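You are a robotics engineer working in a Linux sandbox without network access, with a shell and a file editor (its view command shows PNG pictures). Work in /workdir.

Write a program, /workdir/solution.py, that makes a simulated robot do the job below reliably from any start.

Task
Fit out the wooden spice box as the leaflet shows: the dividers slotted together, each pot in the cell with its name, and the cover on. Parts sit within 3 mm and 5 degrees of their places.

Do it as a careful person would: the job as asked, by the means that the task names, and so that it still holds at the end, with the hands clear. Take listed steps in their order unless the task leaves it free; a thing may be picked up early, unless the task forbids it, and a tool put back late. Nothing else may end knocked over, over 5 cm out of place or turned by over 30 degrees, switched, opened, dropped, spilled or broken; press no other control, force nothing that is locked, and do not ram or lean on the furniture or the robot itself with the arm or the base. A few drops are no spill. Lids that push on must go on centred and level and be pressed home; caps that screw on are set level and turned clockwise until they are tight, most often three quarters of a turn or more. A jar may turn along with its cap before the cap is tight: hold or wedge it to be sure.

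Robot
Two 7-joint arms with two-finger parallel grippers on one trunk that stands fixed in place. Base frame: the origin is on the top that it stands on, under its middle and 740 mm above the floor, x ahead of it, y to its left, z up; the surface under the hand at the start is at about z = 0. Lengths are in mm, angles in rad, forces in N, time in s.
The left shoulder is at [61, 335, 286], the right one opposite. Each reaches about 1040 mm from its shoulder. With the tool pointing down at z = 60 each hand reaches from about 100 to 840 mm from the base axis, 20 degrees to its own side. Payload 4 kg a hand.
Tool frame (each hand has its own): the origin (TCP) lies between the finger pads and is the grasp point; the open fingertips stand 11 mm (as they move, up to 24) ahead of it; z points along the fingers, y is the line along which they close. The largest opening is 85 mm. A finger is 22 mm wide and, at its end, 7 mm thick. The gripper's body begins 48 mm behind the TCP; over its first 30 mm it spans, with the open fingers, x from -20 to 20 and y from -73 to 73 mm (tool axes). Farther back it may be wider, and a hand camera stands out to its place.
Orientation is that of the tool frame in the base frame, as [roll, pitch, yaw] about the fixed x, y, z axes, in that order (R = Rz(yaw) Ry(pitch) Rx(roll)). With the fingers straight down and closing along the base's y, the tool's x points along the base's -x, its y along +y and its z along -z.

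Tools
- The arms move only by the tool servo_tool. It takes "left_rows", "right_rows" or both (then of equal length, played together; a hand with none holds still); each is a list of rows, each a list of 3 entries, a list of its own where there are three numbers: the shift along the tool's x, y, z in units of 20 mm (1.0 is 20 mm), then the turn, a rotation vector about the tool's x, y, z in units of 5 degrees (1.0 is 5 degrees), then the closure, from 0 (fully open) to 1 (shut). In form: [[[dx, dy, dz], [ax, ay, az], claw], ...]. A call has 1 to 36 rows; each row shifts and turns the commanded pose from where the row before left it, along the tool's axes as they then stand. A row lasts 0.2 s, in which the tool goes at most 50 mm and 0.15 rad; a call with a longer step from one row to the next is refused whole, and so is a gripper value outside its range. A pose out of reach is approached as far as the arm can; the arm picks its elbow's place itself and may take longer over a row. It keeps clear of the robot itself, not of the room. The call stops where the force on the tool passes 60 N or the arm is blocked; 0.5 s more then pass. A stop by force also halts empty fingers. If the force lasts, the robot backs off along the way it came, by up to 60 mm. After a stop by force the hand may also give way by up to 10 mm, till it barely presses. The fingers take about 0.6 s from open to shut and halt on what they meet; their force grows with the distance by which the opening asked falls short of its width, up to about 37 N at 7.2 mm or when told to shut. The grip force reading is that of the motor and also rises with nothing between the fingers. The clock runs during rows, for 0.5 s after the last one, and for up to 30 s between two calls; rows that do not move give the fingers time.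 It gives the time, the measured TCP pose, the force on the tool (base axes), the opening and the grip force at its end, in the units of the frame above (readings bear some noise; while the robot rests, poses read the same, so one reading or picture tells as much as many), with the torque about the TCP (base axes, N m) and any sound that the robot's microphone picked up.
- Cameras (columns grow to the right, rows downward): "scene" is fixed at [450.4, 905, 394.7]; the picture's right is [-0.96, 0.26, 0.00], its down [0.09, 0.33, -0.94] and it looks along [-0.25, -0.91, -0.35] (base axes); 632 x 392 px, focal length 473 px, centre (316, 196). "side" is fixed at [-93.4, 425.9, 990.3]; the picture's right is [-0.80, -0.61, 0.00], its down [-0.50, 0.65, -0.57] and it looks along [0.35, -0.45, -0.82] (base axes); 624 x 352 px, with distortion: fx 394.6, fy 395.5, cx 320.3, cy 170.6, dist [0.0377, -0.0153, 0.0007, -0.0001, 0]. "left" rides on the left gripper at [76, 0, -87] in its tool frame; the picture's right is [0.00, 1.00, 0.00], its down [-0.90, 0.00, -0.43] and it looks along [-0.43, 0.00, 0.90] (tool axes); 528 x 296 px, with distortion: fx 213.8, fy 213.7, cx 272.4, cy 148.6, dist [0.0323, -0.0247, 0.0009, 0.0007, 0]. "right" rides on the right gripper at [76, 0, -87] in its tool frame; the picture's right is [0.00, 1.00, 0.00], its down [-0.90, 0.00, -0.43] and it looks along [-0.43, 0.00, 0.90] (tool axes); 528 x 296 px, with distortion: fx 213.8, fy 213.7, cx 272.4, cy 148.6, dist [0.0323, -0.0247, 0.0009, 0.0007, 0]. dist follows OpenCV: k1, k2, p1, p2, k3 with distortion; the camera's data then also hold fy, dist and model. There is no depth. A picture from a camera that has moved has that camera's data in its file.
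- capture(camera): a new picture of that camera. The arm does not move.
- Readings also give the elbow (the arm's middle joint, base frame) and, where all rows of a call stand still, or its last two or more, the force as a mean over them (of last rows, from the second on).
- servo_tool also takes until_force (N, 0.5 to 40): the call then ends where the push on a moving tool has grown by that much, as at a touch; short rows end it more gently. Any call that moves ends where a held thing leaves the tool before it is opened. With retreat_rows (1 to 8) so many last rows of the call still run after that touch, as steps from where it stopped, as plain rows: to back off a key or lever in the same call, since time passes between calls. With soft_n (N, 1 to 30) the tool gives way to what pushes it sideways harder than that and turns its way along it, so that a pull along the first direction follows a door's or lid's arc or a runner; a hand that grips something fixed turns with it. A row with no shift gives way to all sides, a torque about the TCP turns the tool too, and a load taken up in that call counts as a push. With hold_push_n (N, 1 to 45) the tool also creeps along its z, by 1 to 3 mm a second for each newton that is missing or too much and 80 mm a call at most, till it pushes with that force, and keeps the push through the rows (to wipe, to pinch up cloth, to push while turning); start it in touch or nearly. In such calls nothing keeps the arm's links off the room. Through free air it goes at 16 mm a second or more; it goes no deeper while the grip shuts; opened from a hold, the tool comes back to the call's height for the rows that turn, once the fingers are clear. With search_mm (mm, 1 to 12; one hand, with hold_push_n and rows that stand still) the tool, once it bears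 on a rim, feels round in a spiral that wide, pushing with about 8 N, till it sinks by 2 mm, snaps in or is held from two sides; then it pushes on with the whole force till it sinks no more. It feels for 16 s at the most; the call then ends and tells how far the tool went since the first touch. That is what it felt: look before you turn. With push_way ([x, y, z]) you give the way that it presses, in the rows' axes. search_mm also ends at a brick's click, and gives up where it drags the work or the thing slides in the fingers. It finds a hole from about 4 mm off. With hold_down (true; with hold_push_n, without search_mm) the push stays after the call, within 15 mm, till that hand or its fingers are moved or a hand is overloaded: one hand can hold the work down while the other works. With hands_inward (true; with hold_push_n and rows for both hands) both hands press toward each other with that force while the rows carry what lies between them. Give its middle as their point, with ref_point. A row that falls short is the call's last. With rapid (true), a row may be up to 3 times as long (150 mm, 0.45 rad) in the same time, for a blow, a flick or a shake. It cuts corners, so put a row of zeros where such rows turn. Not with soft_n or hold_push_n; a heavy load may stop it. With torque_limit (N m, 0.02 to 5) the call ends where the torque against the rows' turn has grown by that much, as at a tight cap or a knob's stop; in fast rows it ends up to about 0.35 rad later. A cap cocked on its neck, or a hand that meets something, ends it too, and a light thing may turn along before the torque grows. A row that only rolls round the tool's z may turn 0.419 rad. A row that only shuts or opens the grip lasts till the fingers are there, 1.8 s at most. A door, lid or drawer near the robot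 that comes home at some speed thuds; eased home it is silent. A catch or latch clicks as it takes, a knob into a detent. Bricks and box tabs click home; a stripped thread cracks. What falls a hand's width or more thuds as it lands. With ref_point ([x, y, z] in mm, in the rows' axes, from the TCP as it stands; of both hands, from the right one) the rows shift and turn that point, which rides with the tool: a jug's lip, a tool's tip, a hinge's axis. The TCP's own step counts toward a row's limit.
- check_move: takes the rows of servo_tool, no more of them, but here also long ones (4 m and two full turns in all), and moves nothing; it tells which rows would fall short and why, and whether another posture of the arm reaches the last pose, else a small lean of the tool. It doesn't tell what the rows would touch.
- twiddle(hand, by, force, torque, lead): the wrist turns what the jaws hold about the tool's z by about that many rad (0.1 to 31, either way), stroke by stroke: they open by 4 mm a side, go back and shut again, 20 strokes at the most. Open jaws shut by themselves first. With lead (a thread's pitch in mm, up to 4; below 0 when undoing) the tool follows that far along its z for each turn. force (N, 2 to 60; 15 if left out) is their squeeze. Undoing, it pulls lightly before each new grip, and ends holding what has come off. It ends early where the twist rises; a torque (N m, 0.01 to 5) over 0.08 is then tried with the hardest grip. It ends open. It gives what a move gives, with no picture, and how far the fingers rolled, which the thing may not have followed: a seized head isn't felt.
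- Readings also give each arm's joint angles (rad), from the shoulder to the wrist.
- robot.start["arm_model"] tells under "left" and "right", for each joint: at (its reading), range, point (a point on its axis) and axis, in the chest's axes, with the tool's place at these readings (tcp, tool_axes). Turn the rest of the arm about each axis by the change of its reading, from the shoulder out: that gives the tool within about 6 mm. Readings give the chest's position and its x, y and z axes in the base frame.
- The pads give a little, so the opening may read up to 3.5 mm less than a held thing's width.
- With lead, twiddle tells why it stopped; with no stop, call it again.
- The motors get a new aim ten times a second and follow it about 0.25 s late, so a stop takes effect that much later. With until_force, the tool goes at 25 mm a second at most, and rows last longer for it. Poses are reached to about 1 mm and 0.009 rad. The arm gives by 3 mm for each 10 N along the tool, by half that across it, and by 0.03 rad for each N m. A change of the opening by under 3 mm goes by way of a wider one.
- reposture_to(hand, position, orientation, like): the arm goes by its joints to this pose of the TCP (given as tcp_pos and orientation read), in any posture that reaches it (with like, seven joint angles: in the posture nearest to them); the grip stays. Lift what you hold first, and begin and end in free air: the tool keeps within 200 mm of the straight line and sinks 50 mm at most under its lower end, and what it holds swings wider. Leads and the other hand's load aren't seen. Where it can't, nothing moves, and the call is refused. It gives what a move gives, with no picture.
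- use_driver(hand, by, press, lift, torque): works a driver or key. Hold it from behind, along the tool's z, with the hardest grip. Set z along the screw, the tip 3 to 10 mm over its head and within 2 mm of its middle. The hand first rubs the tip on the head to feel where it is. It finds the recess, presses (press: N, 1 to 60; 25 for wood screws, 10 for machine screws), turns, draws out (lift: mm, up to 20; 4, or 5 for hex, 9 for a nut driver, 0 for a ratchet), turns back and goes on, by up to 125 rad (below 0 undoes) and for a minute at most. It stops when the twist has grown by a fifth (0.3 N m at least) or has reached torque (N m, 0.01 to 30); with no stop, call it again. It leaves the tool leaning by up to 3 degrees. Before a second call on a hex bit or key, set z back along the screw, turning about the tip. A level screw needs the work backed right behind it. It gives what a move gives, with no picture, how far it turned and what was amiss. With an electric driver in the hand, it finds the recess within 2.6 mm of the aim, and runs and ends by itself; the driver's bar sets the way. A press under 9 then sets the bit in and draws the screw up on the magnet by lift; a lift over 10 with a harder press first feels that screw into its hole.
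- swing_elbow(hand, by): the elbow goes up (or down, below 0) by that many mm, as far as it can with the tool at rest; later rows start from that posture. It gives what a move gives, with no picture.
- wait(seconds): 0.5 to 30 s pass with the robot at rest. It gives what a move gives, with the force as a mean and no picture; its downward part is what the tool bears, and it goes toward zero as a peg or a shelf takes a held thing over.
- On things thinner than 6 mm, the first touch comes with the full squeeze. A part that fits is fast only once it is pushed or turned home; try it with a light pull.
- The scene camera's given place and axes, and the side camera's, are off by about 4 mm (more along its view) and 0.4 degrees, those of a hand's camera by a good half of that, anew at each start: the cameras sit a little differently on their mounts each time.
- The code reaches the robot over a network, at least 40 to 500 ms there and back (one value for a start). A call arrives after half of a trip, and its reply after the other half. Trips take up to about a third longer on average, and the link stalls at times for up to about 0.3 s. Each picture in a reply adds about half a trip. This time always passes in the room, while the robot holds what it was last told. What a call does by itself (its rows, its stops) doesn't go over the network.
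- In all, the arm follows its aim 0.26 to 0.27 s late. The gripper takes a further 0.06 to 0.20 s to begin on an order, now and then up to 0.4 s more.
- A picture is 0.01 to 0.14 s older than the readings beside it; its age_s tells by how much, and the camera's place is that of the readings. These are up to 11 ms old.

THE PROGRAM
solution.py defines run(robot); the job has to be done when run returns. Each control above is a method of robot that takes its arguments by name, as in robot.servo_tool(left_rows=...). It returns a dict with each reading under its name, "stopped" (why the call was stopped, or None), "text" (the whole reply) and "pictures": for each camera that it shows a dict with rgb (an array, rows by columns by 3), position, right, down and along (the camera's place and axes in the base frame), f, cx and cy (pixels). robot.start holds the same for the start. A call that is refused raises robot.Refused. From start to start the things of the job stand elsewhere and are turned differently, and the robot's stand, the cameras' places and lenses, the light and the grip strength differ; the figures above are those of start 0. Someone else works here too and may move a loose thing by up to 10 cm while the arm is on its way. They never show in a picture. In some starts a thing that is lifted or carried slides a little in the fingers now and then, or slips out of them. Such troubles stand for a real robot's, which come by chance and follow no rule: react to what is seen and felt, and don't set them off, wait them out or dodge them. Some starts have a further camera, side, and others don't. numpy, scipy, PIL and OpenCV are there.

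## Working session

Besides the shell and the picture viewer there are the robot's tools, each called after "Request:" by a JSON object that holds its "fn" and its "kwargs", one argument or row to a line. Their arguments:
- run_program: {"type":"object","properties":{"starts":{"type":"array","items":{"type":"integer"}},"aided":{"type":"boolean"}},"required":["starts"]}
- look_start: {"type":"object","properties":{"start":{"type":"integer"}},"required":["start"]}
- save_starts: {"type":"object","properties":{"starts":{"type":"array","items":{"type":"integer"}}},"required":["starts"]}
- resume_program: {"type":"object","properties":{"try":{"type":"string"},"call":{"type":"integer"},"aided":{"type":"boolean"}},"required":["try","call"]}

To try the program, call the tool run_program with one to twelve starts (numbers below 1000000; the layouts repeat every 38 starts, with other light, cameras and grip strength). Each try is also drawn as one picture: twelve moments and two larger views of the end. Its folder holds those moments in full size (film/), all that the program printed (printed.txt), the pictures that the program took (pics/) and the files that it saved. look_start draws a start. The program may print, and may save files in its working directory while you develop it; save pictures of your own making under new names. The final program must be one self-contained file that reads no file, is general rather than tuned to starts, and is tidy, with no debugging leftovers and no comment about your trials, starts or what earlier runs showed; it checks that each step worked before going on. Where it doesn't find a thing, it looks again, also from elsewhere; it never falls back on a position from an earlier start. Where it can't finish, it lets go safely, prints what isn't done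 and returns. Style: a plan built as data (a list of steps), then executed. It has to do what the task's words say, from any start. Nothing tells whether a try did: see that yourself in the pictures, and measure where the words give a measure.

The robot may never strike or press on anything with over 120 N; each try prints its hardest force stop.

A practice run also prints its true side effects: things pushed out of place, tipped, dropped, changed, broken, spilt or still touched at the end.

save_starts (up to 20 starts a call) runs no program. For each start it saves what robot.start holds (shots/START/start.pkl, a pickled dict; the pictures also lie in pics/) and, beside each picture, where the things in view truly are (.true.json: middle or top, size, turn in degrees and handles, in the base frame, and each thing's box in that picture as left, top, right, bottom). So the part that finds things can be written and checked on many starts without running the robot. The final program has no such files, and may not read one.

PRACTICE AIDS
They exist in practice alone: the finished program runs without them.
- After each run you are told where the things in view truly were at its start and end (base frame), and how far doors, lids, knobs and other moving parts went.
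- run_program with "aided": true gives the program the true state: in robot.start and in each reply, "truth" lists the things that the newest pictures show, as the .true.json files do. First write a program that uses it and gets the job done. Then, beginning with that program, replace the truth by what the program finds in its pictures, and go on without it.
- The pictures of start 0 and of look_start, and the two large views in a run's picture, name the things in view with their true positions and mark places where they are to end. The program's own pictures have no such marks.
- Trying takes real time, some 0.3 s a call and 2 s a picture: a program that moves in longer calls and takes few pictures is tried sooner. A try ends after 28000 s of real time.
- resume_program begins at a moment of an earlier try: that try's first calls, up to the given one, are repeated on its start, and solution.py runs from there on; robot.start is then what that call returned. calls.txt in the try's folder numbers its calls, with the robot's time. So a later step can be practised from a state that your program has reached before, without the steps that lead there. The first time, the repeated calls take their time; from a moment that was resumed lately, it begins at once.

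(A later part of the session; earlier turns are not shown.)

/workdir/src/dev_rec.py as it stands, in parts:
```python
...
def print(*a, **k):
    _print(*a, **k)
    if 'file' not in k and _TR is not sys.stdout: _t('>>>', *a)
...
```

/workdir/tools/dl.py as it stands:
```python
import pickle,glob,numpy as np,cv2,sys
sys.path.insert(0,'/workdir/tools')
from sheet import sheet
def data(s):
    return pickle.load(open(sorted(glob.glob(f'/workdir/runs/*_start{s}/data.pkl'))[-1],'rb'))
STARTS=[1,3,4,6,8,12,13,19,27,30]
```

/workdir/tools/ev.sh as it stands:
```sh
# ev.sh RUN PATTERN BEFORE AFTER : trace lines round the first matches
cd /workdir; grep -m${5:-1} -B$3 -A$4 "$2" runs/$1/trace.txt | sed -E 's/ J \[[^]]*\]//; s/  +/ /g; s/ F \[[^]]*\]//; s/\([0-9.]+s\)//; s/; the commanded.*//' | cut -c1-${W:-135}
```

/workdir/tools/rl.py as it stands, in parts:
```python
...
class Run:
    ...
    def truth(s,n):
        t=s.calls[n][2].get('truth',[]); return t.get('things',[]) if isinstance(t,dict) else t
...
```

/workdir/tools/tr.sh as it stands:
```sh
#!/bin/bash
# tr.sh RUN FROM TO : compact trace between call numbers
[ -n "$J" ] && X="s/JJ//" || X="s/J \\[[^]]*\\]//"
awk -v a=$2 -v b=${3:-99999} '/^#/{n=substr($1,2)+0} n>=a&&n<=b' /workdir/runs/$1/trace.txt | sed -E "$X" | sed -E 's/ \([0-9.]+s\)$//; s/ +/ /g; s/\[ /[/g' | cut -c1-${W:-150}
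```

```bash
cd /workdir/tools; cat rl.py | head -60; cat > /tmp/q.py <<'E'
from rl import *
r=Run('020_start2')
for n in r.pics:
    if 120<=n<=160:
        t=r.truth(n)
        print(n, {k:np.round(v[:3,3],1).tolist() if hasattr(v,'shape') else v for k,v in t.items() if k in('box',)} if isinstance(t,dict) else [(x['name'],x.get('middle'),x.get('turn')) for x in t if 'box' in x['name'] or 'divider' in x['name']])
E
python3 /tmp/q.py 2>&1 | head -40 || true; cp /tmp/q.py q.py; python3 q.py | head -40; bash tr.sh 020_start2 122 137
```

```text
"""helpers for recorded runs"""
from lib import *
import glob,os
class Run:
    def __init__(s,name):
        s.dir=glob.glob(f'/workdir/runs/{name}')[0]; s.calls=[]
        with open(s.dir+'/rec.pkl','rb') as f:
            while True:
                try: s.calls.append(pickle.load(f))
                except (EOFError,pickle.UnpicklingError): break
        s.start=s.calls[0][2]; s.eyes={'left':Eye(),'right':Eye()}; s.views={}; s.last={}
        last={'left':s.start,'right':s.start}
        for n,(name,k,r,snap) in enumerate(s.calls):
            if name=='capture':
                side=k['camera']; rd=last[side]; P=shift(*rd[side+'_tcp_pos']); P[:3,:3]=Rotation.from_euler('xyz',rd[side+'_orientation']).as_matrix()
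                s.last[n]=(side,P,rd[side+'_finger_gap'])
            elif n and not isinstance(r,str):
                last[k.get('hand') or ('left' if 'left_rows' in k else 'right')]=r
        s.pics=sorted(s.last)
    def view(s,n):
        for m in s.pics:
            if m<=n and m not in s.views:
                side,P,gap=s.last[m]; pic=s.calls[m][2]['pictures'][side]
                v=View(pic,s.eyes[side],P,gap); v.raw=pic['rgb']; v.side=side; v.n=m; s.views[m]=v
        v=s.views[n]; v.eye.correction=s.calls[n][3]['corr'][v.side]; return v
    def snap(s,n): return s.calls[n][3]
    def things(s,n): return {k:Thing(kind,P@shift(z=-12.8*(kind in DIVIDER_HALF and os.path.basename(s.dir)<'020'))) for k,(kind,P) in s.calls[n][3]['things'].items()}
    def after(s,n): return s.things(min([m for m in s.pics if m>n] or [n]))
    def truth(s,n):
        t=s.calls[n][2].get('truth',[]); return t.get('things',[]) if isinstance(t,dict) else t
def mosaic(ims,cols=2,path='/workdir/tmp/o.png'):
    h=max(i.shape[0] for i in ims); w=max(i.shape[1] for i in ims)
    ims=[np.pad(i,[[0,h-i.shape[0]],[0,w-i.shape[1]],[0,0]]) for i in ims]
    while len(ims)%cols: ims.append(ims[0]*0)
    cv2.imwrite(path,np.vstack([np.hstack(ims[i:i+cols]) for i in range(0,len(ims),cols)]))
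Traceback (most recent call last):
  File "/tmp/q.py", line 1, in <module>
    from rl import *
ModuleNotFoundError: No module named 'rl'
121 [('wooden spice box', None, None), ('long divider', None, None), ('short divider', None, None), ('short divider', None, None), ('divider board', None, None), ('spice box leaflet', None, None)]
123 [('wooden spice box', None, None), ('long divider', None, None), ('short divider', None, None), ('short divider', None, None), ('divider board', None, None), ('spice box leaflet', None, None)]
125 [('wooden spice box', None, None), ('long divider', None, None), ('short divider', None, None), ('short divider', None, None), ('divider board', None, None), ('spice box leaflet', None, None)]
133 [('wooden spice box', None, None), ('long divider', None, None), ('short divider', None, None), ('short divider', None, None), ('spice box leaflet', None, None), ('divider board', None, None)]
135 [('wooden spice box', None, None), ('long divider', None, None), ('short divider', None, None), ('short divider', None, None), ('spice box leaflet', None, None)]
137 [('wooden spice box', None, None), ('long divider', None, None), ('short divider', None, None), ('short divider', None, None), ('spice box leaflet', None, None)]
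139 [('wooden spice box', None, None), ('long divider', None, None), ('short divider', None, None), ('short divider', None, None), ('spice box leaflet', None, None), ('divider board', None, None)]
141 [('wooden spice box', None, None), ('long divider', None, None), ('short divider', None, None), ('short divider', None, None), ('spice box leaflet', None, None), ('divider board', None, None)]
143 [('wooden spice box', None, None), ('long divider', None, None), ('short divider', None, None), ('short divider', None, None), ('spice box leaflet', None, None), ('divider board', None, None)]
147 [('wooden spice box', None, None), ('long divider', None, None), ('short divider', None, None), ('short divider', None, None), ('spice box leaflet', None, None), ('divider board', None, None)]
149 [('wooden spice box', None, None), ('long divider', None, None), ('short divider', None, None), ('short divider', None, None), ('spice box leaflet', None, None), ('divider board', None, None)]
152 [('wooden spice box', None, None), ('long divider', None, None), ('short divider', None, None), ('short divider', None, None), ('spice box leaflet', None, None), ('divider board', None, None)]
153 [('wooden spice box', None, None), ('long divider', None, None), ('short divider', None, None), ('short divider', None, None), ('spice box leaflet', None, None), ('divider board', None, None)]
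155 [('wooden spice box', None, None), ('long divider', None, None), ('short divider', None, None), ('short divider', None, None), ('spice box leaflet', None, None), ('divider board', None, None)]
156 [('wooden spice box', None, None), ('long divider', None, None), ('short divider', None, None), ('short divider', None, None), ('spice box leaflet', None, None), ('divider board', None, None)]
158 [('wooden spice box', None, None), ('long divider', None, None), ('short divider', None, None), ('short divider', None, None), ('spice box leaflet', None, None), ('divider board', None, None)]
159 [('wooden spice box', None, None), ('long divider', None, None), ('short divider', None, None), ('short divider', None, None), ('spice box leaflet', None, None), ('divider board', None, None)]
#122 277s put>pick_up>slide l[5] [372.2 328.2 73.2] F [0.5 -0.2 0.4] gap 14.6 
#123 277s PIC left carry_out>put>pick_up
 refine right divider 0.87 [372.8 347.6 24.8 91. 0. ]
#124 280s put>pick_up>feel l[9] [373.7 329.8 44.8] F [0.1 0.2 -0.2] gap 14.6 
#125 280s PIC left carry_out>put>pick_up
 refine right divider 1.00 [372.9 347.2 24.8 90.8 0. ]
#126 281s pick_up>take>set_opening l[1] [373.9 329.8 45. ] F [0.2 -0.3 -1. ] gap 4.0 
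#127 283s put>pick_up>step l[5] [373.8 330. 74.8] F [0.1 0.1 -0.5] gap 4.0 
#128 288s go>travel>go l[20] [351.1 -161.6 131.1] F [-0.4 -0.6 0.7] gap 17.9 
>>> TEST DROP right divider
#129 290s go>travel>go l[5] [351.1 -161.6 131.1] F [-0.2 -0.3 -0.2] gap 0.0 
>>> the right divider is not between the fingers
#130 291s carry_out>recover>step l[1] [351.1 -161.6 131.1] F [0.6 -0.2 -0.4] gap 14.9 
#131 293s carry_out>recover>step l[7] [351.1 -161.6 131.1] F [0.5 -0.1 0.1] gap 14.9 
#132 295s go>travel>go l[3] [378. -162.2 153.1] F [-1.2 0. 0.3] gap 14.9 
#133 295s PIC left seek>search>look_at
#134 298s go>travel>go l[10] [356.4 -201. 152.3] F [0.1 0.1 -0.9] gap 14.9 
#135 298s PIC left seek>search>look_at
#136 301s go>travel>go l[10] [311.1 -200.4 153.6] F [0.4 -0.1 -0.1] gap 14.9 
#137 301s PIC left seek>search>look_at
 search right divider at [333.4 -161.8] True [334.4 -164.5 20.6 0.1 11.6]
 plan right divider left tool [352.2 -160.3 40.8] lean 12
```

```bash
cd /workdir/tools; cat > q.py <<'E'
from rl import *
r=Run('020_start2')
print(r.truth(121)[0])
for n in r.pics:
    if 110<=n<=160:
        t=r.truth(n)
        print(n, [(x['name'][:8],x.get('middle_mm',x.get('centre')),[v for k,v in x.items() if 'turn' in k or 'yaw' in k]) for x in t if 'wooden' in x['name']])
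E
python3 q.py | cut -c1-400 | head -5
```

```text
{'name': 'wooden spice box', 'centre': [335.0, -130.0, 19.0], 'size': [208.0, 144.0, 38.0], 'yaw': -90.0, 'tilt': 0, 'foot_top_z': [0.0, 38.0]}
119 [('wooden s', [335.0, -130.0, 19.0], [-90.0])]
121 [('wooden s', [335.0, -130.0, 19.0], [-90.0])]
123 [('wooden s', [335.0, -130.0, 19.0], [-90.0])]
125 [('wooden s', [335.0, -130.0, 19.0], [-90.0])]
```

```bash
cd /workdir/tools; cat > q.py <<'E'
from rl import *
r=Run('020_start2')
for n in r.pics:
    if 110<=n<=160:
        t=r.truth(n)
        print(n, [(x['name'][:8],x['centre'],x['yaw'],x['tilt']) for x in t if 'wooden' in x['name'] or 'short' in x['name']])
E
python3 q.py | cut -c1-400; sed -n 1,40p lib.py
```

```text
119 [('wooden s', [335.0, -130.0, 19.0], -90.0, 0), ('short di', [373.0, 347.0, 25.0], -89.0, 0), ('short di', [334.0, -99.0, 21.0], -180.0, 0)]
121 [('wooden s', [335.0, -130.0, 19.0], -90.0, 0), ('short di', [373.0, 347.0, 25.0], -89.0, 0), ('short di', [334.0, -99.0, 21.0], -180.0, 0)]
123 [('wooden s', [335.0, -130.0, 19.0], -90.0, 0), ('short di', [373.0, 347.0, 25.0], -89.0, 0), ('short di', [334.0, -99.0, 21.0], -180.0, 0)]
125 [('wooden s', [335.0, -130.0, 19.0], -90.0, 0), ('short di', [373.0, 347.0, 25.0], -89.0, 0), ('short di', [334.0, -99.0, 21.0], -180.0, 0)]
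133 [('wooden s', [335.0, -130.0, 19.0], -90.0, 0), ('short di', [335.0, -162.0, 21.0], 0.0, 0), ('short di', [334.0, -99.0, 21.0], -180.0, 0)]
135 [('wooden s', [335.0, -130.0, 19.0], -90.0, 0), ('short di', [335.0, -162.0, 21.0], 0.0, 0), ('short di', [334.0, -99.0, 21.0], -180.0, 0)]
137 [('wooden s', [335.0, -130.0, 19.0], -90.0, 0), ('short di', [335.0, -162.0, 21.0], 0.0, 0), ('short di', [334.0, -99.0, 21.0], -180.0, 0)]
139 [('wooden s', [335.0, -130.0, 19.0], -90.0, 0), ('short di', [335.0, -162.0, 21.0], 0.0, 0), ('short di', [334.0, -99.0, 21.0], -180.0, 0)]
141 [('wooden s', [335.0, -130.0, 19.0], -90.0, 0), ('short di', [335.0, -162.0, 21.0], 0.0, 0), ('short di', [334.0, -99.0, 21.0], -180.0, 0)]
143 [('wooden s', [335.0, -130.0, 19.0], -90.0, 0), ('short di', [335.0, -162.0, 21.0], 0.0, 0), ('short di', [334.0, -99.0, 21.0], -180.0, 0)]
147 [('wooden s', [335.0, -138.0, 19.0], -90.0, 0), ('short di', [334.0, -163.0, 113.0], 1.0, 0), ('short di', [334.0, -106.0, 21.0], -180.0, 0)]
149 [('wooden s', [335.0, -138.0, 19.0], -90.0, 0), ('short di', [334.0, -163.0, 113.0], 1.0, 0), ('short di', [334.0, -106.0, 21.0], -180.0, 0)]
152 [('wooden s', [335.0, -138.0, 19.0], -90.0, 0), ('short di', [335.0, -171.0, 54.0], 2.0, 0), ('short di', [334.0, -106.0, 21.0], -180.0, 0)]
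153 [('wooden s', [335.0, -138.0, 19.0], -90.0, 0), ('short di', [335.0, -171.0, 54.0], 2.0, 0), ('short di', [334.0, -106.0, 21.0], -180.0, 0)]
155 [('wooden s', [335.0, -138.0, 19.0], -90.0, 0), ('short di', [336.0, -171.0, 55.0], 2.0, 1), ('short di', [334.0, -106.0, 21.0], -180.0, 0)]
156 [('wooden s', [335.0, -138.0, 19.0], -90.0, 0), ('short di', [336.0, -171.0, 55.0], 2.0, 1), ('short di', [334.0, -106.0, 21.0], -180.0, 0)]
158 [('wooden s', [335.0, -138.0, 19.0], -90.0, 0), ('short di', [335.0, -171.0, 54.0], 1.0, 1), ('short di', [334.0, -106.0, 21.0], -180.0, 0)]
159 [('wooden s', [335.0, -138.0, 19.0], -90.0, 0), ('short di', [335.0, -171.0, 54.0], 1.0, 1), ('short di', [334.0, -106.0, 21.0], -180.0, 0)]
import sys; sys.path.insert(0,'/workdir/tools')
from dl import *
import glob as _g
for _f in sorted(_g.glob('/workdir/src/[a-z]_*.py')): exec(compile(open(_f).read(),_f,'exec'))
np.set_printoptions(precision=2,suppress=True,linewidth=200)
def views(s):
    d=data(s); E={'left':Eye(),'right':Eye()}; out=[]
    for l in d['log']:
        v=View(l['pic'],E[l['side']],l['pose'],l['gap']); v.tag=l['tag']; v.side=l['side']; v.raw=l['pic']['rgb']; out.append(v)
    return out,d['truth']
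def tpose(t): return flat(t['centre'][0],t['centre'][1],t['foot_top_z'][0],t['yaw']*DEG)
def show(v,k=1.0): return np.clip(v.rgb[...,::-1]*k,0,255).astype(np.uint8)
def pixel_rays(v,step=1):
    h,w=v.free.shape; uv=grid(np.arange(0,h,step),np.arange(0,w,step))[:,::-1].astype(np.float64)
    K=np.array([[v.focal[0],0,v.centre[0]],[0,v.focal[1],v.centre[1]],[0,0,1]])
    xy=cv2.undistortPoints(uv[:,None],K,np.array(v.lens,float))[:,0]
    return np.c_[xy,np.ones(len(xy))]@v.camera[:3,:3].T
KIND={'wooden spice box':'box','glazed cover':'cover','long divider':'long','short divider':'short',**{n+' pot':n for n in CELLS}}
def true_things(T):
    out=[]
    for t in T:
        if t['name'] in KIND:
            k=KIND[t['name']]; P=tpose(t)
            if k in('long','short'): P=P@shift(z=13)
            if k=='cover': P[2,3]=t['centre'][2]-29.5
            th=Thing(k,P); th.t=t; out.append(th)
    return out
def overlay(v,things,others=(),k=3,reach=2.5,crop=True,pad=12):
    im=cv2.resize(show(v,1.2),None,fx=k,fy=k,interpolation=cv2.INTER_CUBIC); allp=[]
    for th in things:
        P,A,m,w=find_edges(v,th,[o for o in list(others)+list(things) if o is not th],reach)
        if not len(P): continue
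        uv=(v.project(P)[0]+.5)*k-.5; q=(v.project(P+m[:,None]*A/(A*A).sum(1)[:,None])[0]+.5)*k-.5; allp.append(uv)
        for a,b,ww,mm in zip(uv,q,w,m):
            c=(255,0,0) if ww<=.06 else (0,255,0) if abs(mm)<1 else (0,0,255)
            cv2.circle(im,tuple((a*16).astype(int)),14,c,-1,cv2.LINE_AA,4)
            if ww>.06: cv2.line(im,tuple((a*16).astype(int)),tuple((b*16).astype(int)),c,1,cv2.LINE_AA,4)
    if crop and allp:
        a=np.vstack(allp); lo=np.maximum(a.min(0)-pad*k,0).astype(int); hi=(a.max(0)+pad*k).astype(int); im=im[lo[1]:hi[1],lo[0]:hi[0]]
    return im
```

```bash
cd /workdir; grep -n "straddle\|>>>\|search \|take>" runs/020_start7/trace.txt | sed -E 's/ J \[[^]]*\]//; s/  +/ /g' | cut -c1-170 | head -90
```

```text
93:#55 129s pick_up>take>set_opening l[1] [415. 369. 45.4] F [0.7 0.9 0.1] gap 4.0 
144:>>> The long divider is in its place.
158:#91 184s pick_up>take>set_opening l[1] [367.6 333.6 45.2] F [-0.5 -0.5 -1. ] gap 4.0 
161:>>> TEST DROP left divider
163:>>> the left divider is not between the fingers
172: search left divider at [395.7 53.3] True [438.2 132.6 14.6 76.1 79.1] (9.2s)
186:#109 220s put>pick_up>straddle l[12] [457.4 184.2 39. ] F [0.2 0.3 0.8] gap 33.8 STOP stopped in row 4 (left hand): the force on the tool changed by as much as was as
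187:#110 221s put>pick_up>straddle l[2] [457.2 184.4 40. ] F [-0.6 0.3 0.6] gap 33.8 
188:#111 222s pick_up>take>set_opening l[1] [457.3 184.4 40.3] F [-0.1 0.4 1.3] gap 0.0 
189:>>> the left divider is not between the fingers
198: search left divider at [438.6 131. ] True [435.8 132.8 14.2 78. 86.3] (9.4s)
212:#126 253s put>pick_up>straddle l[12] [429.9 98. 36.6] F [0. 0.1 1.5] gap 33.7 STOP stopped in row 9 (left hand): the force on the tool changed by as much as was asked
213:#127 254s put>pick_up>straddle l[2] [429.8 97.8 37.5] F [-1. -0.7 -0.6] gap 33.7 
214:#128 255s pick_up>take>set_opening l[1] [431.4 97.1 39.8] F [1.3 0.2 5.3] gap 0.1 
215:>>> the left divider is not between the fingers
224: search left divider at [437.3 132. ] True [429.7 134.6 14.3 74.8 84.9] (12.9s)
238:#143 288s put>pick_up>straddle l[12] [448.7 186.5 36.9] F [-0.2 -0.8 0.9] gap 33.9 STOP stopped in row 8 (left hand): the force on the tool changed by as much as was 
239:#144 290s put>pick_up>straddle l[2] [447.7 186.3 37.8] F [ 0.3 -0.4 -0.6] gap 33.9 
240:#145 290s pick_up>take>set_opening l[1] [449.2 186. 39.5] F [ 1.5 -0.8 2.6] gap 0.0 
241:>>> the left divider is not between the fingers
250: search left divider at [432.9 132.9] True [421.9 136.3 14.3 79.4 84.7] (11.8s)
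264:#160 323s put>pick_up>straddle l[12] [432.5 173.2 37.2] F [-1.2 -1.1 0.8] gap 33.4 STOP stopped in row 8 (left hand): the force on the tool changed by as much as was 
265:#161 324s put>pick_up>straddle l[2] [433.5 172.3 38. ] F [-1.2 -0.2 0.4] gap 33.9 
266:#162 325s pick_up>take>set_opening l[1] [434.7 172. 39.8] F [ 2.2 -0.3 3.3] gap 0.1 
267:>>> the left divider is not between the fingers
276: search left divider at [425.5 135.8] True [418.2 136.4 14.1 81.8 78.4] (13.7s)
293:#179 360s put>pick_up>straddle l[12] [431.9 189.9 39.2] F [0.1 0. 0.2] gap 34.0 STOP stopped in row 6 (left hand): the force on the tool changed by as much as was ask
294:#180 361s put>pick_up>straddle l[2] [431.5 189.7 39.9] F [-0.6 -0.3 0.5] gap 34.0 
295:#181 363s pick_up>take>set_opening l[1] [431.4 189.7 40. ] F [0.5 0.1 1.3] gap 0.0 
296:>>> the left divider is not between the fingers
305: search left divider at [418.1 134.6] True [414.6 136.4 14.4 84.2 76.5] (10.0s)
319:#196 393s put>pick_up>straddle l[12] [424.6 182.4 39.5] F [-0.2 -0.7 0.1] gap 34.1 STOP stopped in row 6 (left hand): the force on the tool changed by as much as was 
320:#197 394s put>pick_up>straddle l[2] [424.7 182.2 40.5] F [0.6 0.9 0.4] gap 34.1 
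321:#198 395s pick_up>take>set_opening l[1] [424.6 182.2 40.4] F [ 0.8 -0.1 0.2] gap 0.0 
322:>>> the left divider is not between the fingers
331: search left divider at [413.8 137. ] True [410.9 136. 15. 87.2 88.2] (10.7s)
345:#213 427s put>pick_up>straddle l[12] [414.2 192.3 35.8] F [0.5 0.3 0.3] gap 33.9 STOP stopped in row 9 (left hand): the force on the tool changed by as much as was as
346:#214 428s put>pick_up>straddle l[2] [414.2 192.1 37. ] F [-0.2 -0.4 -0.7] gap 33.9 
347:#215 429s pick_up>take>set_opening l[1] [414.2 192.1 36.9] F [0.4 0.3 0.2] gap 26.2 
360:#226 450s hand_over>take>set_opening r[1] [420.8 -12.1 182.7] F [0.7 0.2 0. ] gap 4.2 
400:>>> The left divider is in its place.
418:#259 520s pick_up>take>set_opening l[1] [462.4 332.1 45.7] F [-0.3 0.1 1. ] gap 4.1 
421:>>> TEST DROP right divider
423:>>> the right divider is not between the fingers
432: search right divider at [375.3 -31.8] True [403.4 31.4 14.4 87.9 91.2] (10.4s)
446:#277 562s put>pick_up>straddle l[12] [401.8 -15.2 32.1] F [ 0.3 0.3 -0.3] gap 33.8 
447:#278 563s pick_up>take>set_opening l[1] [401.9 -15.2 32. ] F [ 0.6 -0.4 0.8] gap 25.7 
463:#292 595s hand_over>take>set_opening r[1] [418.8 -10.5 186.4] F [ 0.2 0.2 -0.8] gap 4.0 
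503:>>> The right divider is in its place.
516:#322 660s pick_up>take>set_opening r[1] [ 468.2 -305.8 65.2] F [ 0.5 0.3 -1.3] gap 49.2 
543:>>> The turmeric is in its place.
556:#342 693s pick_up>take>set_opening r[1] [ 556.3 -340.1 55. ] F [-1.2 0.5 2.4] gap 49.4 
588:>>> The chilli is in its place.
601:#364 733s pick_up>take>set_opening r[1] [ 290.4 -347.2 55. ] F [0.3 0. 0.7] gap 49.3 
628:>>> The cardamom is in its place.
641:#384 766s pick_up>take>set_opening r[1] [ 370.4 -515.1 66.1] F [-0.4 1. 1.9] gap 49.1 
678:>>> The salt is in its place.
691:#408 804s pick_up>take>set_opening r[1] [ 496.3 -569. 56.1] F [0.5 0.2 1.1] gap 49.1 
722:>>> The mustard is in its place.
735:#430 838s pick_up>take>set_opening r[1] [ 419. -381.3 65.5] F [-0.5 -0.2 -0.2] gap 49.5 
758:>>> The cumin is in its place.
771:>>> The turmeric is in its place.
778:>>> The chilli is in its place.
785:>>> The cardamom is in its place.
792:>>> The salt is in its place.
799:>>> The mustard is in its place.
806:>>> The cumin is in its place.
819:#462 889s pick_up>take>set_opening r[1] [281.9 95.8 72.6] F [-0.5 -0.1 -0.1] gap 21.7 
822:>>> TEST DROP cover
824:>>> the cover is not between the fingers
833: search cover at [323.3 8.6] True [ 286.1 90.1 8.8 -179.8 4.5] (20.6s)
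846:#480 938s pick_up>take>set_opening r[1] [281.4 89. 71.2] F [-1.8 -0.1 -0.5] gap 21.4 
880:>>> The cover is in its place.
882:>>> clock 986 calls 499 cpu 264
```

```bash
cd /workdir; grep -l "fell short" runs/020*/trace.txt; W=190 bash tools/ev.sh $(basename $(dirname $(grep -l "fell short" runs/020*/trace.txt | head -1))) "fell short" 14 8; grep -n -B4 -m1 "fell short" runs/020*/trace.txt | cut -c1-220
```

```text
runs/020_start2/trace.txt
#253 632s carry_out>recover>step l[7] [312.4 280.8 125.4] gap 58.0 
 plan turmeric right tool [236.4 297.3 37. ] lean 30 
#254 637s park>travel>go l[17] [438.9 -44.4 700.8] gap 58.0 
#255 642s go>travel>go r[22] [285.4 287.6 120.3] gap 58.0 
#256 642s PIC right put>pick_up>hover
 refine turmeric 0.80 [ 199.7 306.6 24.5 -104.8 90. ] 
 locate turmeric [ 199.7 306.6 24.5 -104.8 90. ] 
 plan turmeric right tool [243. 293.1 34.5] lean 46 
#257 650s go>travel>go r[28] [287.1 285.1 120.4] gap 58.0 
#258 651s go>travel>go r[26] [286.3 282.7 119.8] gap 58.0 
#259 660s go>travel>go r[26] [296.6 273.3 115. ] gap 58.0 
#260 661s go>travel>go r[0] [296.8 273.2 115.3] gap 58.0 
#261 663s travel>go>go_home r[14] [261.3 184. 346.5] gap 58.0 
#262 670s go>go_home>straighten r[0] [ 349.9 -524.3 430.2] gap 58.0 
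>>> the right arm fell short
#263 671s carry_out>recover>step r[1] [ 350.1 -524.2 430. ] gap 58.0 
#264 673s carry_out>recover>step r[7] [ 350.1 -524.2 430.1] gap 58.0 
 plan turmeric right tool [243. 293.1 34.5] lean 46 
#265 687s go>travel>go r[34] [308. 252.8 109.6] gap 58.0 
#266 688s go>travel>go r[2] [307.3 260.5 99.4] gap 58.0 
#267 690s go>travel>go r[0] [307.4 260.4 99.9] gap 58.0 
#268 690s PIC right put>pick_up>hover
 refine turmeric 0.80 [202. 305.6 24.5 -14.9 90. ] 
runs/020_start2/trace.txt-438-#259 660s go>travel>go r[26] [296.6 273.3 115. ] F [ 0.6 -0.5 -0.3] gap 58.0 J [ 1.7  1.6  2.2  1.2 -1.9  1.9  0.8]  
runs/020_start2/trace.txt-439-#260 661s go>travel>go r[0] [296.8 273.2 115.3] F [0.6 0.5 0.8] gap 58.0 J [ 1.7  1.6  2.2  1.2 -1.9  1.9  0.8]  
runs/020_start2/trace.txt-440-#261 663s travel>go>go_home r[14] [261.3 184.  346.5] F [ 1.1  0.2 -0.6] gap 58.0 J [ 1.8  1.1  2.1  1.2 -1.3  2.   1. ]  
runs/020_start2/trace.txt-441-#262 670s go>go_home>straighten r[0] [ 349.9 -524.3  430.2] F [-0.1  0.2  0.1] gap 58.0 J [-0.5  0.1  0.1  1.4 -0.   1.7 -1. ]  
runs/020_start2/trace.txt:442:>>> the right arm fell short
```

```bash
cd /workdir; bash tools/tr.sh 020_start2 205 290 | grep -v "refine\|PIC\|locate box" | cut -c1-130
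```

```text
#205 465s let_go>release>set_opening r[1] [222.7 299.7 53.6] F [0.5 0.3 0. ] gap 58.0 
#206 466s put>set_aside>let_go r[5] [222.9 299.1 116.6] F [-0.1 0.4 -0.8] gap 58.0 
#207 467s carry_out>recover>step r[1] [223. 299. 116.3] F [0. -0.6 0.2] gap 58.0 
#208 470s carry_out>recover>step r[7] [223.1 299.6 125.3] F [-0.5 -0.1 -0.2] gap 58.0 
 plan turmeric right tool [237.2 295.1 37.5] lean 30
#209 474s go>travel>go r[14] [285.2 282.5 124.4] F [-0.5 -0.9 -0.8] gap 58.0 
 locate turmeric [199.5 306.6 24.5 -104.8 90. ]
 plan turmeric left tool [243.5 295.7 34.7] lean 45
#211 480s park>travel>go r[22] [350.2 -524.1 428.9] F [0.4 0. -0.1] gap 58.0 
#212 484s go>travel>go l[18] [314.8 282.6 104.4] F [0. 0.1 0.2] gap 58.0 
 locate turmeric [198.2 306.4 24.5 -104.9 90. ]
 plan turmeric right tool [236. 297.1 37. ] lean 30
#214 490s park>travel>go l[18] [437.1 -47.7 699.7] F [-0.3 0.4 0.3] gap 58.0 
#215 495s go>travel>go r[22] [284.8 288.8 123. ] F [0.4 -0.3 0.8] gap 58.0 
 locate turmeric [199.9 305.9 24.7 -104.4 90. ]
 plan turmeric left tool [244. 295.4 34.9] lean 45
#217 502s park>travel>go r[22] [344.8 -523.9 431.4] F [-0.7 0.7 -0.2] gap 58.0 
#218 506s go>travel>go l[18] [313.8 283.1 103.7] F [-0.4 0.9 0.7] gap 58.0 
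 locate turmeric [198.7 307. 24.6 -105.3 90. ]
 plan turmeric right tool [236.5 297.4 37. ] lean 30
#220 512s park>travel>go l[18] [440.7 -45.4 701.2] F [0. 0. -0.4] gap 58.0 
#221 517s go>travel>go r[22] [288.6 290.1 124.7] F [0.9 0.4 0.1] gap 58.0 
 locate turmeric [199.6 306.5 24.7 -104.7 90. ]
 plan turmeric left tool [243.6 295.8 34.9] lean 45
#223 523s park>travel>go r[22] [349.1 -523.9 429.2] F [-0.1 0.1 0. ] gap 58.0 
#224 528s go>travel>go l[18] [311.9 282.7 105.3] F [-1.6 0.7 -0.3] gap 58.0 
 locate turmeric [198.6 306.7 24.6 -105.3 90. ]
>>> no steady grip on the turmeric was found
#226 529s carry_out>recover>step l[1] [311.9 282.7 105.3] F [1.1 -0.3 0.1] gap 58.0 
#227 531s carry_out>recover>step l[7] [312.5 281.8 124.7] F [1.4 -0.4 0.7] gap 58.0 
#228 534s go>travel>go l[9] [255.9 272.5 152.8] F [0. 0.3 -0.6] gap 58.0 
#230 536s go>travel>go l[7] [266.7 300.1 153.3] F [-0.1 -0.7 -0.9] gap 58.0 
#232 539s go>travel>go l[7] [255.9 271.8 153.2] F [0.5 0.4 -0.7] gap 58.0 
 search turmeric at [221.6 300.5] True [200.4 305.7 24.5 -14.9 90. ]
 plan turmeric right tool [238.1 296. 37. ] lean 30
#234 568s park>travel>go l[17] [438.1 -45.7 699.6] F [-0.6 0.3 0. ] gap 58.0 
#235 573s go>travel>go r[22] [284.4 282.2 120.7] F [-0.6 -0.3 -0.6] gap 58.0 
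 locate turmeric [199.7 306.6 24.7 -104.6 90. ]
 plan turmeric left tool [243.6 295.8 34.9] lean 45
#237 580s park>travel>go r[22] [352. -523.8 430. ] F [0.4 -0.4 -0.4] gap 58.0 
#238 584s go>travel>go l[18] [314.9 281.2 105.1] F [-0.1 -0.2 -0.6] gap 58.0 
 locate turmeric [198.7 306.8 24.6 -105.2 90. ]
 plan turmeric right tool [236.5 297.4 37. ] lean 30
#240 590s park>travel>go l[18] [439.1 -44.9 699.8] F [0. -0.7 -0.1] gap 58.0 
#241 595s go>travel>go r[22] [287.1 288.6 121.2] F [-0.2 0.3 0.2] gap 58.0 
 locate turmeric [199.8 306.6 24.8 -104.8 90. ]
 plan turmeric left tool [243.8 295.7 35. ] lean 45
#243 602s park>travel>go r[22] [348.8 -523.8 430.6] F [-0.5 0. -0.9] gap 58.0 
#244 606s go>travel>go l[18] [316.9 280.9 104.6] F [-0.4 -0.4 0.1] gap 58.0 
 locate turmeric [198.7 307. 24.6 -105.3 90. ]
 plan turmeric right tool [236.5 297.4 37. ] lean 30
#246 612s park>travel>go l[18] [438.6 -45.1 699.9] F [1.1 -0.6 0.3] gap 58.0 
#247 617s go>travel>go r[22] [287.7 290. 124.8] F [-0.2 -0.3 -0.5] gap 58.0 
 locate turmeric [200.1 306. 24.8 -104.7 90. ]
 plan turmeric left tool [244. 295.2 35. ] lean 45
#249 624s park>travel>go r[22] [348.7 -523.6 429.6] F [0.1 -0.4 -0.7] gap 58.0 
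#250 628s go>travel>go l[18] [311.4 280.3 104. ] F [0.2 0.4 0. ] gap 58.0 
 locate turmeric [198.6 306.7 24.5 -105.2 90. ]
>>> no steady grip on the turmeric was found
#252 630s carry_out>recover>step l[1] [311.6 280.1 104.4] F [-0.4 -0.2 0.7] gap 58.0 
#253 632s carry_out>recover>step l[7] [312.4 280.8 125.4] F [0.4 -0.1 -0.9] gap 58.0 
 plan turmeric right tool [236.4 297.3 37. ] lean 30
#254 637s park>travel>go l[17] [438.9 -44.4 700.8] F [-0.3 -0.6 0.3] gap 58.0 
#255 642s go>travel>go r[22] [285.4 287.6 120.3] F [-0.5 -0.5 -2. ] gap 58.0 
 locate turmeric [199.7 306.6 24.5 -104.8 90. ]
 plan turmeric right tool [243. 293.1 34.5] lean 46
#257 650s go>travel>go r[28] [287.1 285.1 120.4] F [0. -0.2 0.1] gap 58.0 
#258 651s go>travel>go r[26] [286.3 282.7 119.8] F [0.6 -0.3 -0.3] gap 58.0 
#259 660s go>travel>go r[26] [296.6 273.3 115. ] F [0.6 -0.5 -0.3] gap 58.0 
#260 661s go>travel>go r[0] [296.8 273.2 115.3] F [0.6 0.5 0.8] gap 58.0 
#261 663s travel>go>go_home r[14] [261.3 184. 346.5] F [1.1 0.2 -0.6] gap 58.0 
#262 670s go>go_home>straighten r[0] [349.9 -524.3 430.2] F [-0.1 0.2 0.1] gap 58.0 
>>> the right arm fell short
#263 671s carry_out>recover>step r[1] [350.1 -524.2 430. ] F [0. -0.2 0.6] gap 58.0 
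#264 673s carry_out>recover>step r[7] [350.1 -524.2 430.1] F [-0.9 0.6 0. ] gap 58.0 
 plan turmeric right tool [243. 293.1 34.5] lean 46
#265 687s go>travel>go r[34] [308. 252.8 109.6] F [-0.8 1. 0.1] gap 58.0 
#266 688s go>travel>go r[2] [307.3 260.5 99.4] F [-0.1 0.2 -0.2] gap 58.0 
#267 690s go>travel>go r[0] [307.4 260.4 99.9] F [-0.2 0.2 0.2] gap 58.0 
 locate turmeric [202. 305.6 24.5 -14.9 90. ]
 plan turmeric right tool [239.7 296.1 37. ] lean 30
#269 698s go>travel>go r[28] [288.3 284.1 124.1] F [0.7 0.5 -0.7] gap 58.0 
 locate turmeric [199.7 306.9 24.5 -104.9 90. ]
 plan turmeric left tool [243.6 295.9 34.7] lean 45
#271 705s park>travel>go r[22] [354.8 -524.2 431.8] F [0.4 0.5 -0.4] gap 58.0 
#272 706s travel>go>go_home r[4] [352. -522.1 378.2] F [-0.6 -0.2 0.6] gap 58.0 
#273 712s go>go_home>straighten r[0] [349.7 -523.9 429.9] F [0. 1.1 0.2] gap 58.0 
#274 714s park>travel>go r[3] [349.7 -523.8 430.1] F [0.4 1.6 0.3] gap 58.0 
#275 718s go>travel>go l[18] [312.7 281.8 104.6] F [1.1 -0.5 0.5] gap 58.0 
 locate turmeric [198.6 306.5 24.5 -105.2 90. ]
 plan turmeric right tool [236.4 297. 37. ] lean 30
#277 724s park>travel>go l[18] [438. -44.2 700.3] F [-0.7 0.1 -0.6] gap 58.0 
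#278 729s go>travel>go r[22] [285.9 292.4 128.7] F [-0.4 0.5 0.3] gap 58.0 
 locate turmeric [200.2 306.4 24.8 -104.7 90. ]
 plan turmeric right tool [238.1 297.2 37.3] lean 30
#280 733s put>pick_up>slide r[5] [251.7 294.5 60.6] F [0.4 0.1 0.3] gap 58.0 
#282 736s put>pick_up>feel r[8] [237.5 295.9 38.2] F [-1. 0.6 0. ] gap 58.0 
#284 738s pick_up>take>set_opening r[1] [237.7 296. 38.6] F [-0.7 0.3 0.2] gap 50.0 
#285 740s put>pick_up>step r[5] [238.1 295.8 68.4] F [0.4 -0.2 -0.4] gap 50.0 
#286 747s go>travel>go r[28] [603.9 -431.1 123. ] F [0.3 -0.6 -0.6] gap 50.0 
#287 751s go>travel>go r[0] [603.9 -430.7 123.4] F [0.8 0.9 0.6] gap 50.0 
 check_hold grip [-27.1 0.3 30.2 53. -43. -92.9]
#289 753s put>set_aside>slide r[3] [604.1 -432.5 108.4] F [-0.7 -0.1 -1.2] gap 50.0 
#290 756s put>set_aside>step r[12] [603.3 -432.7 52.7] F [-0.3 0.2 -0.9] gap 50.0 
```

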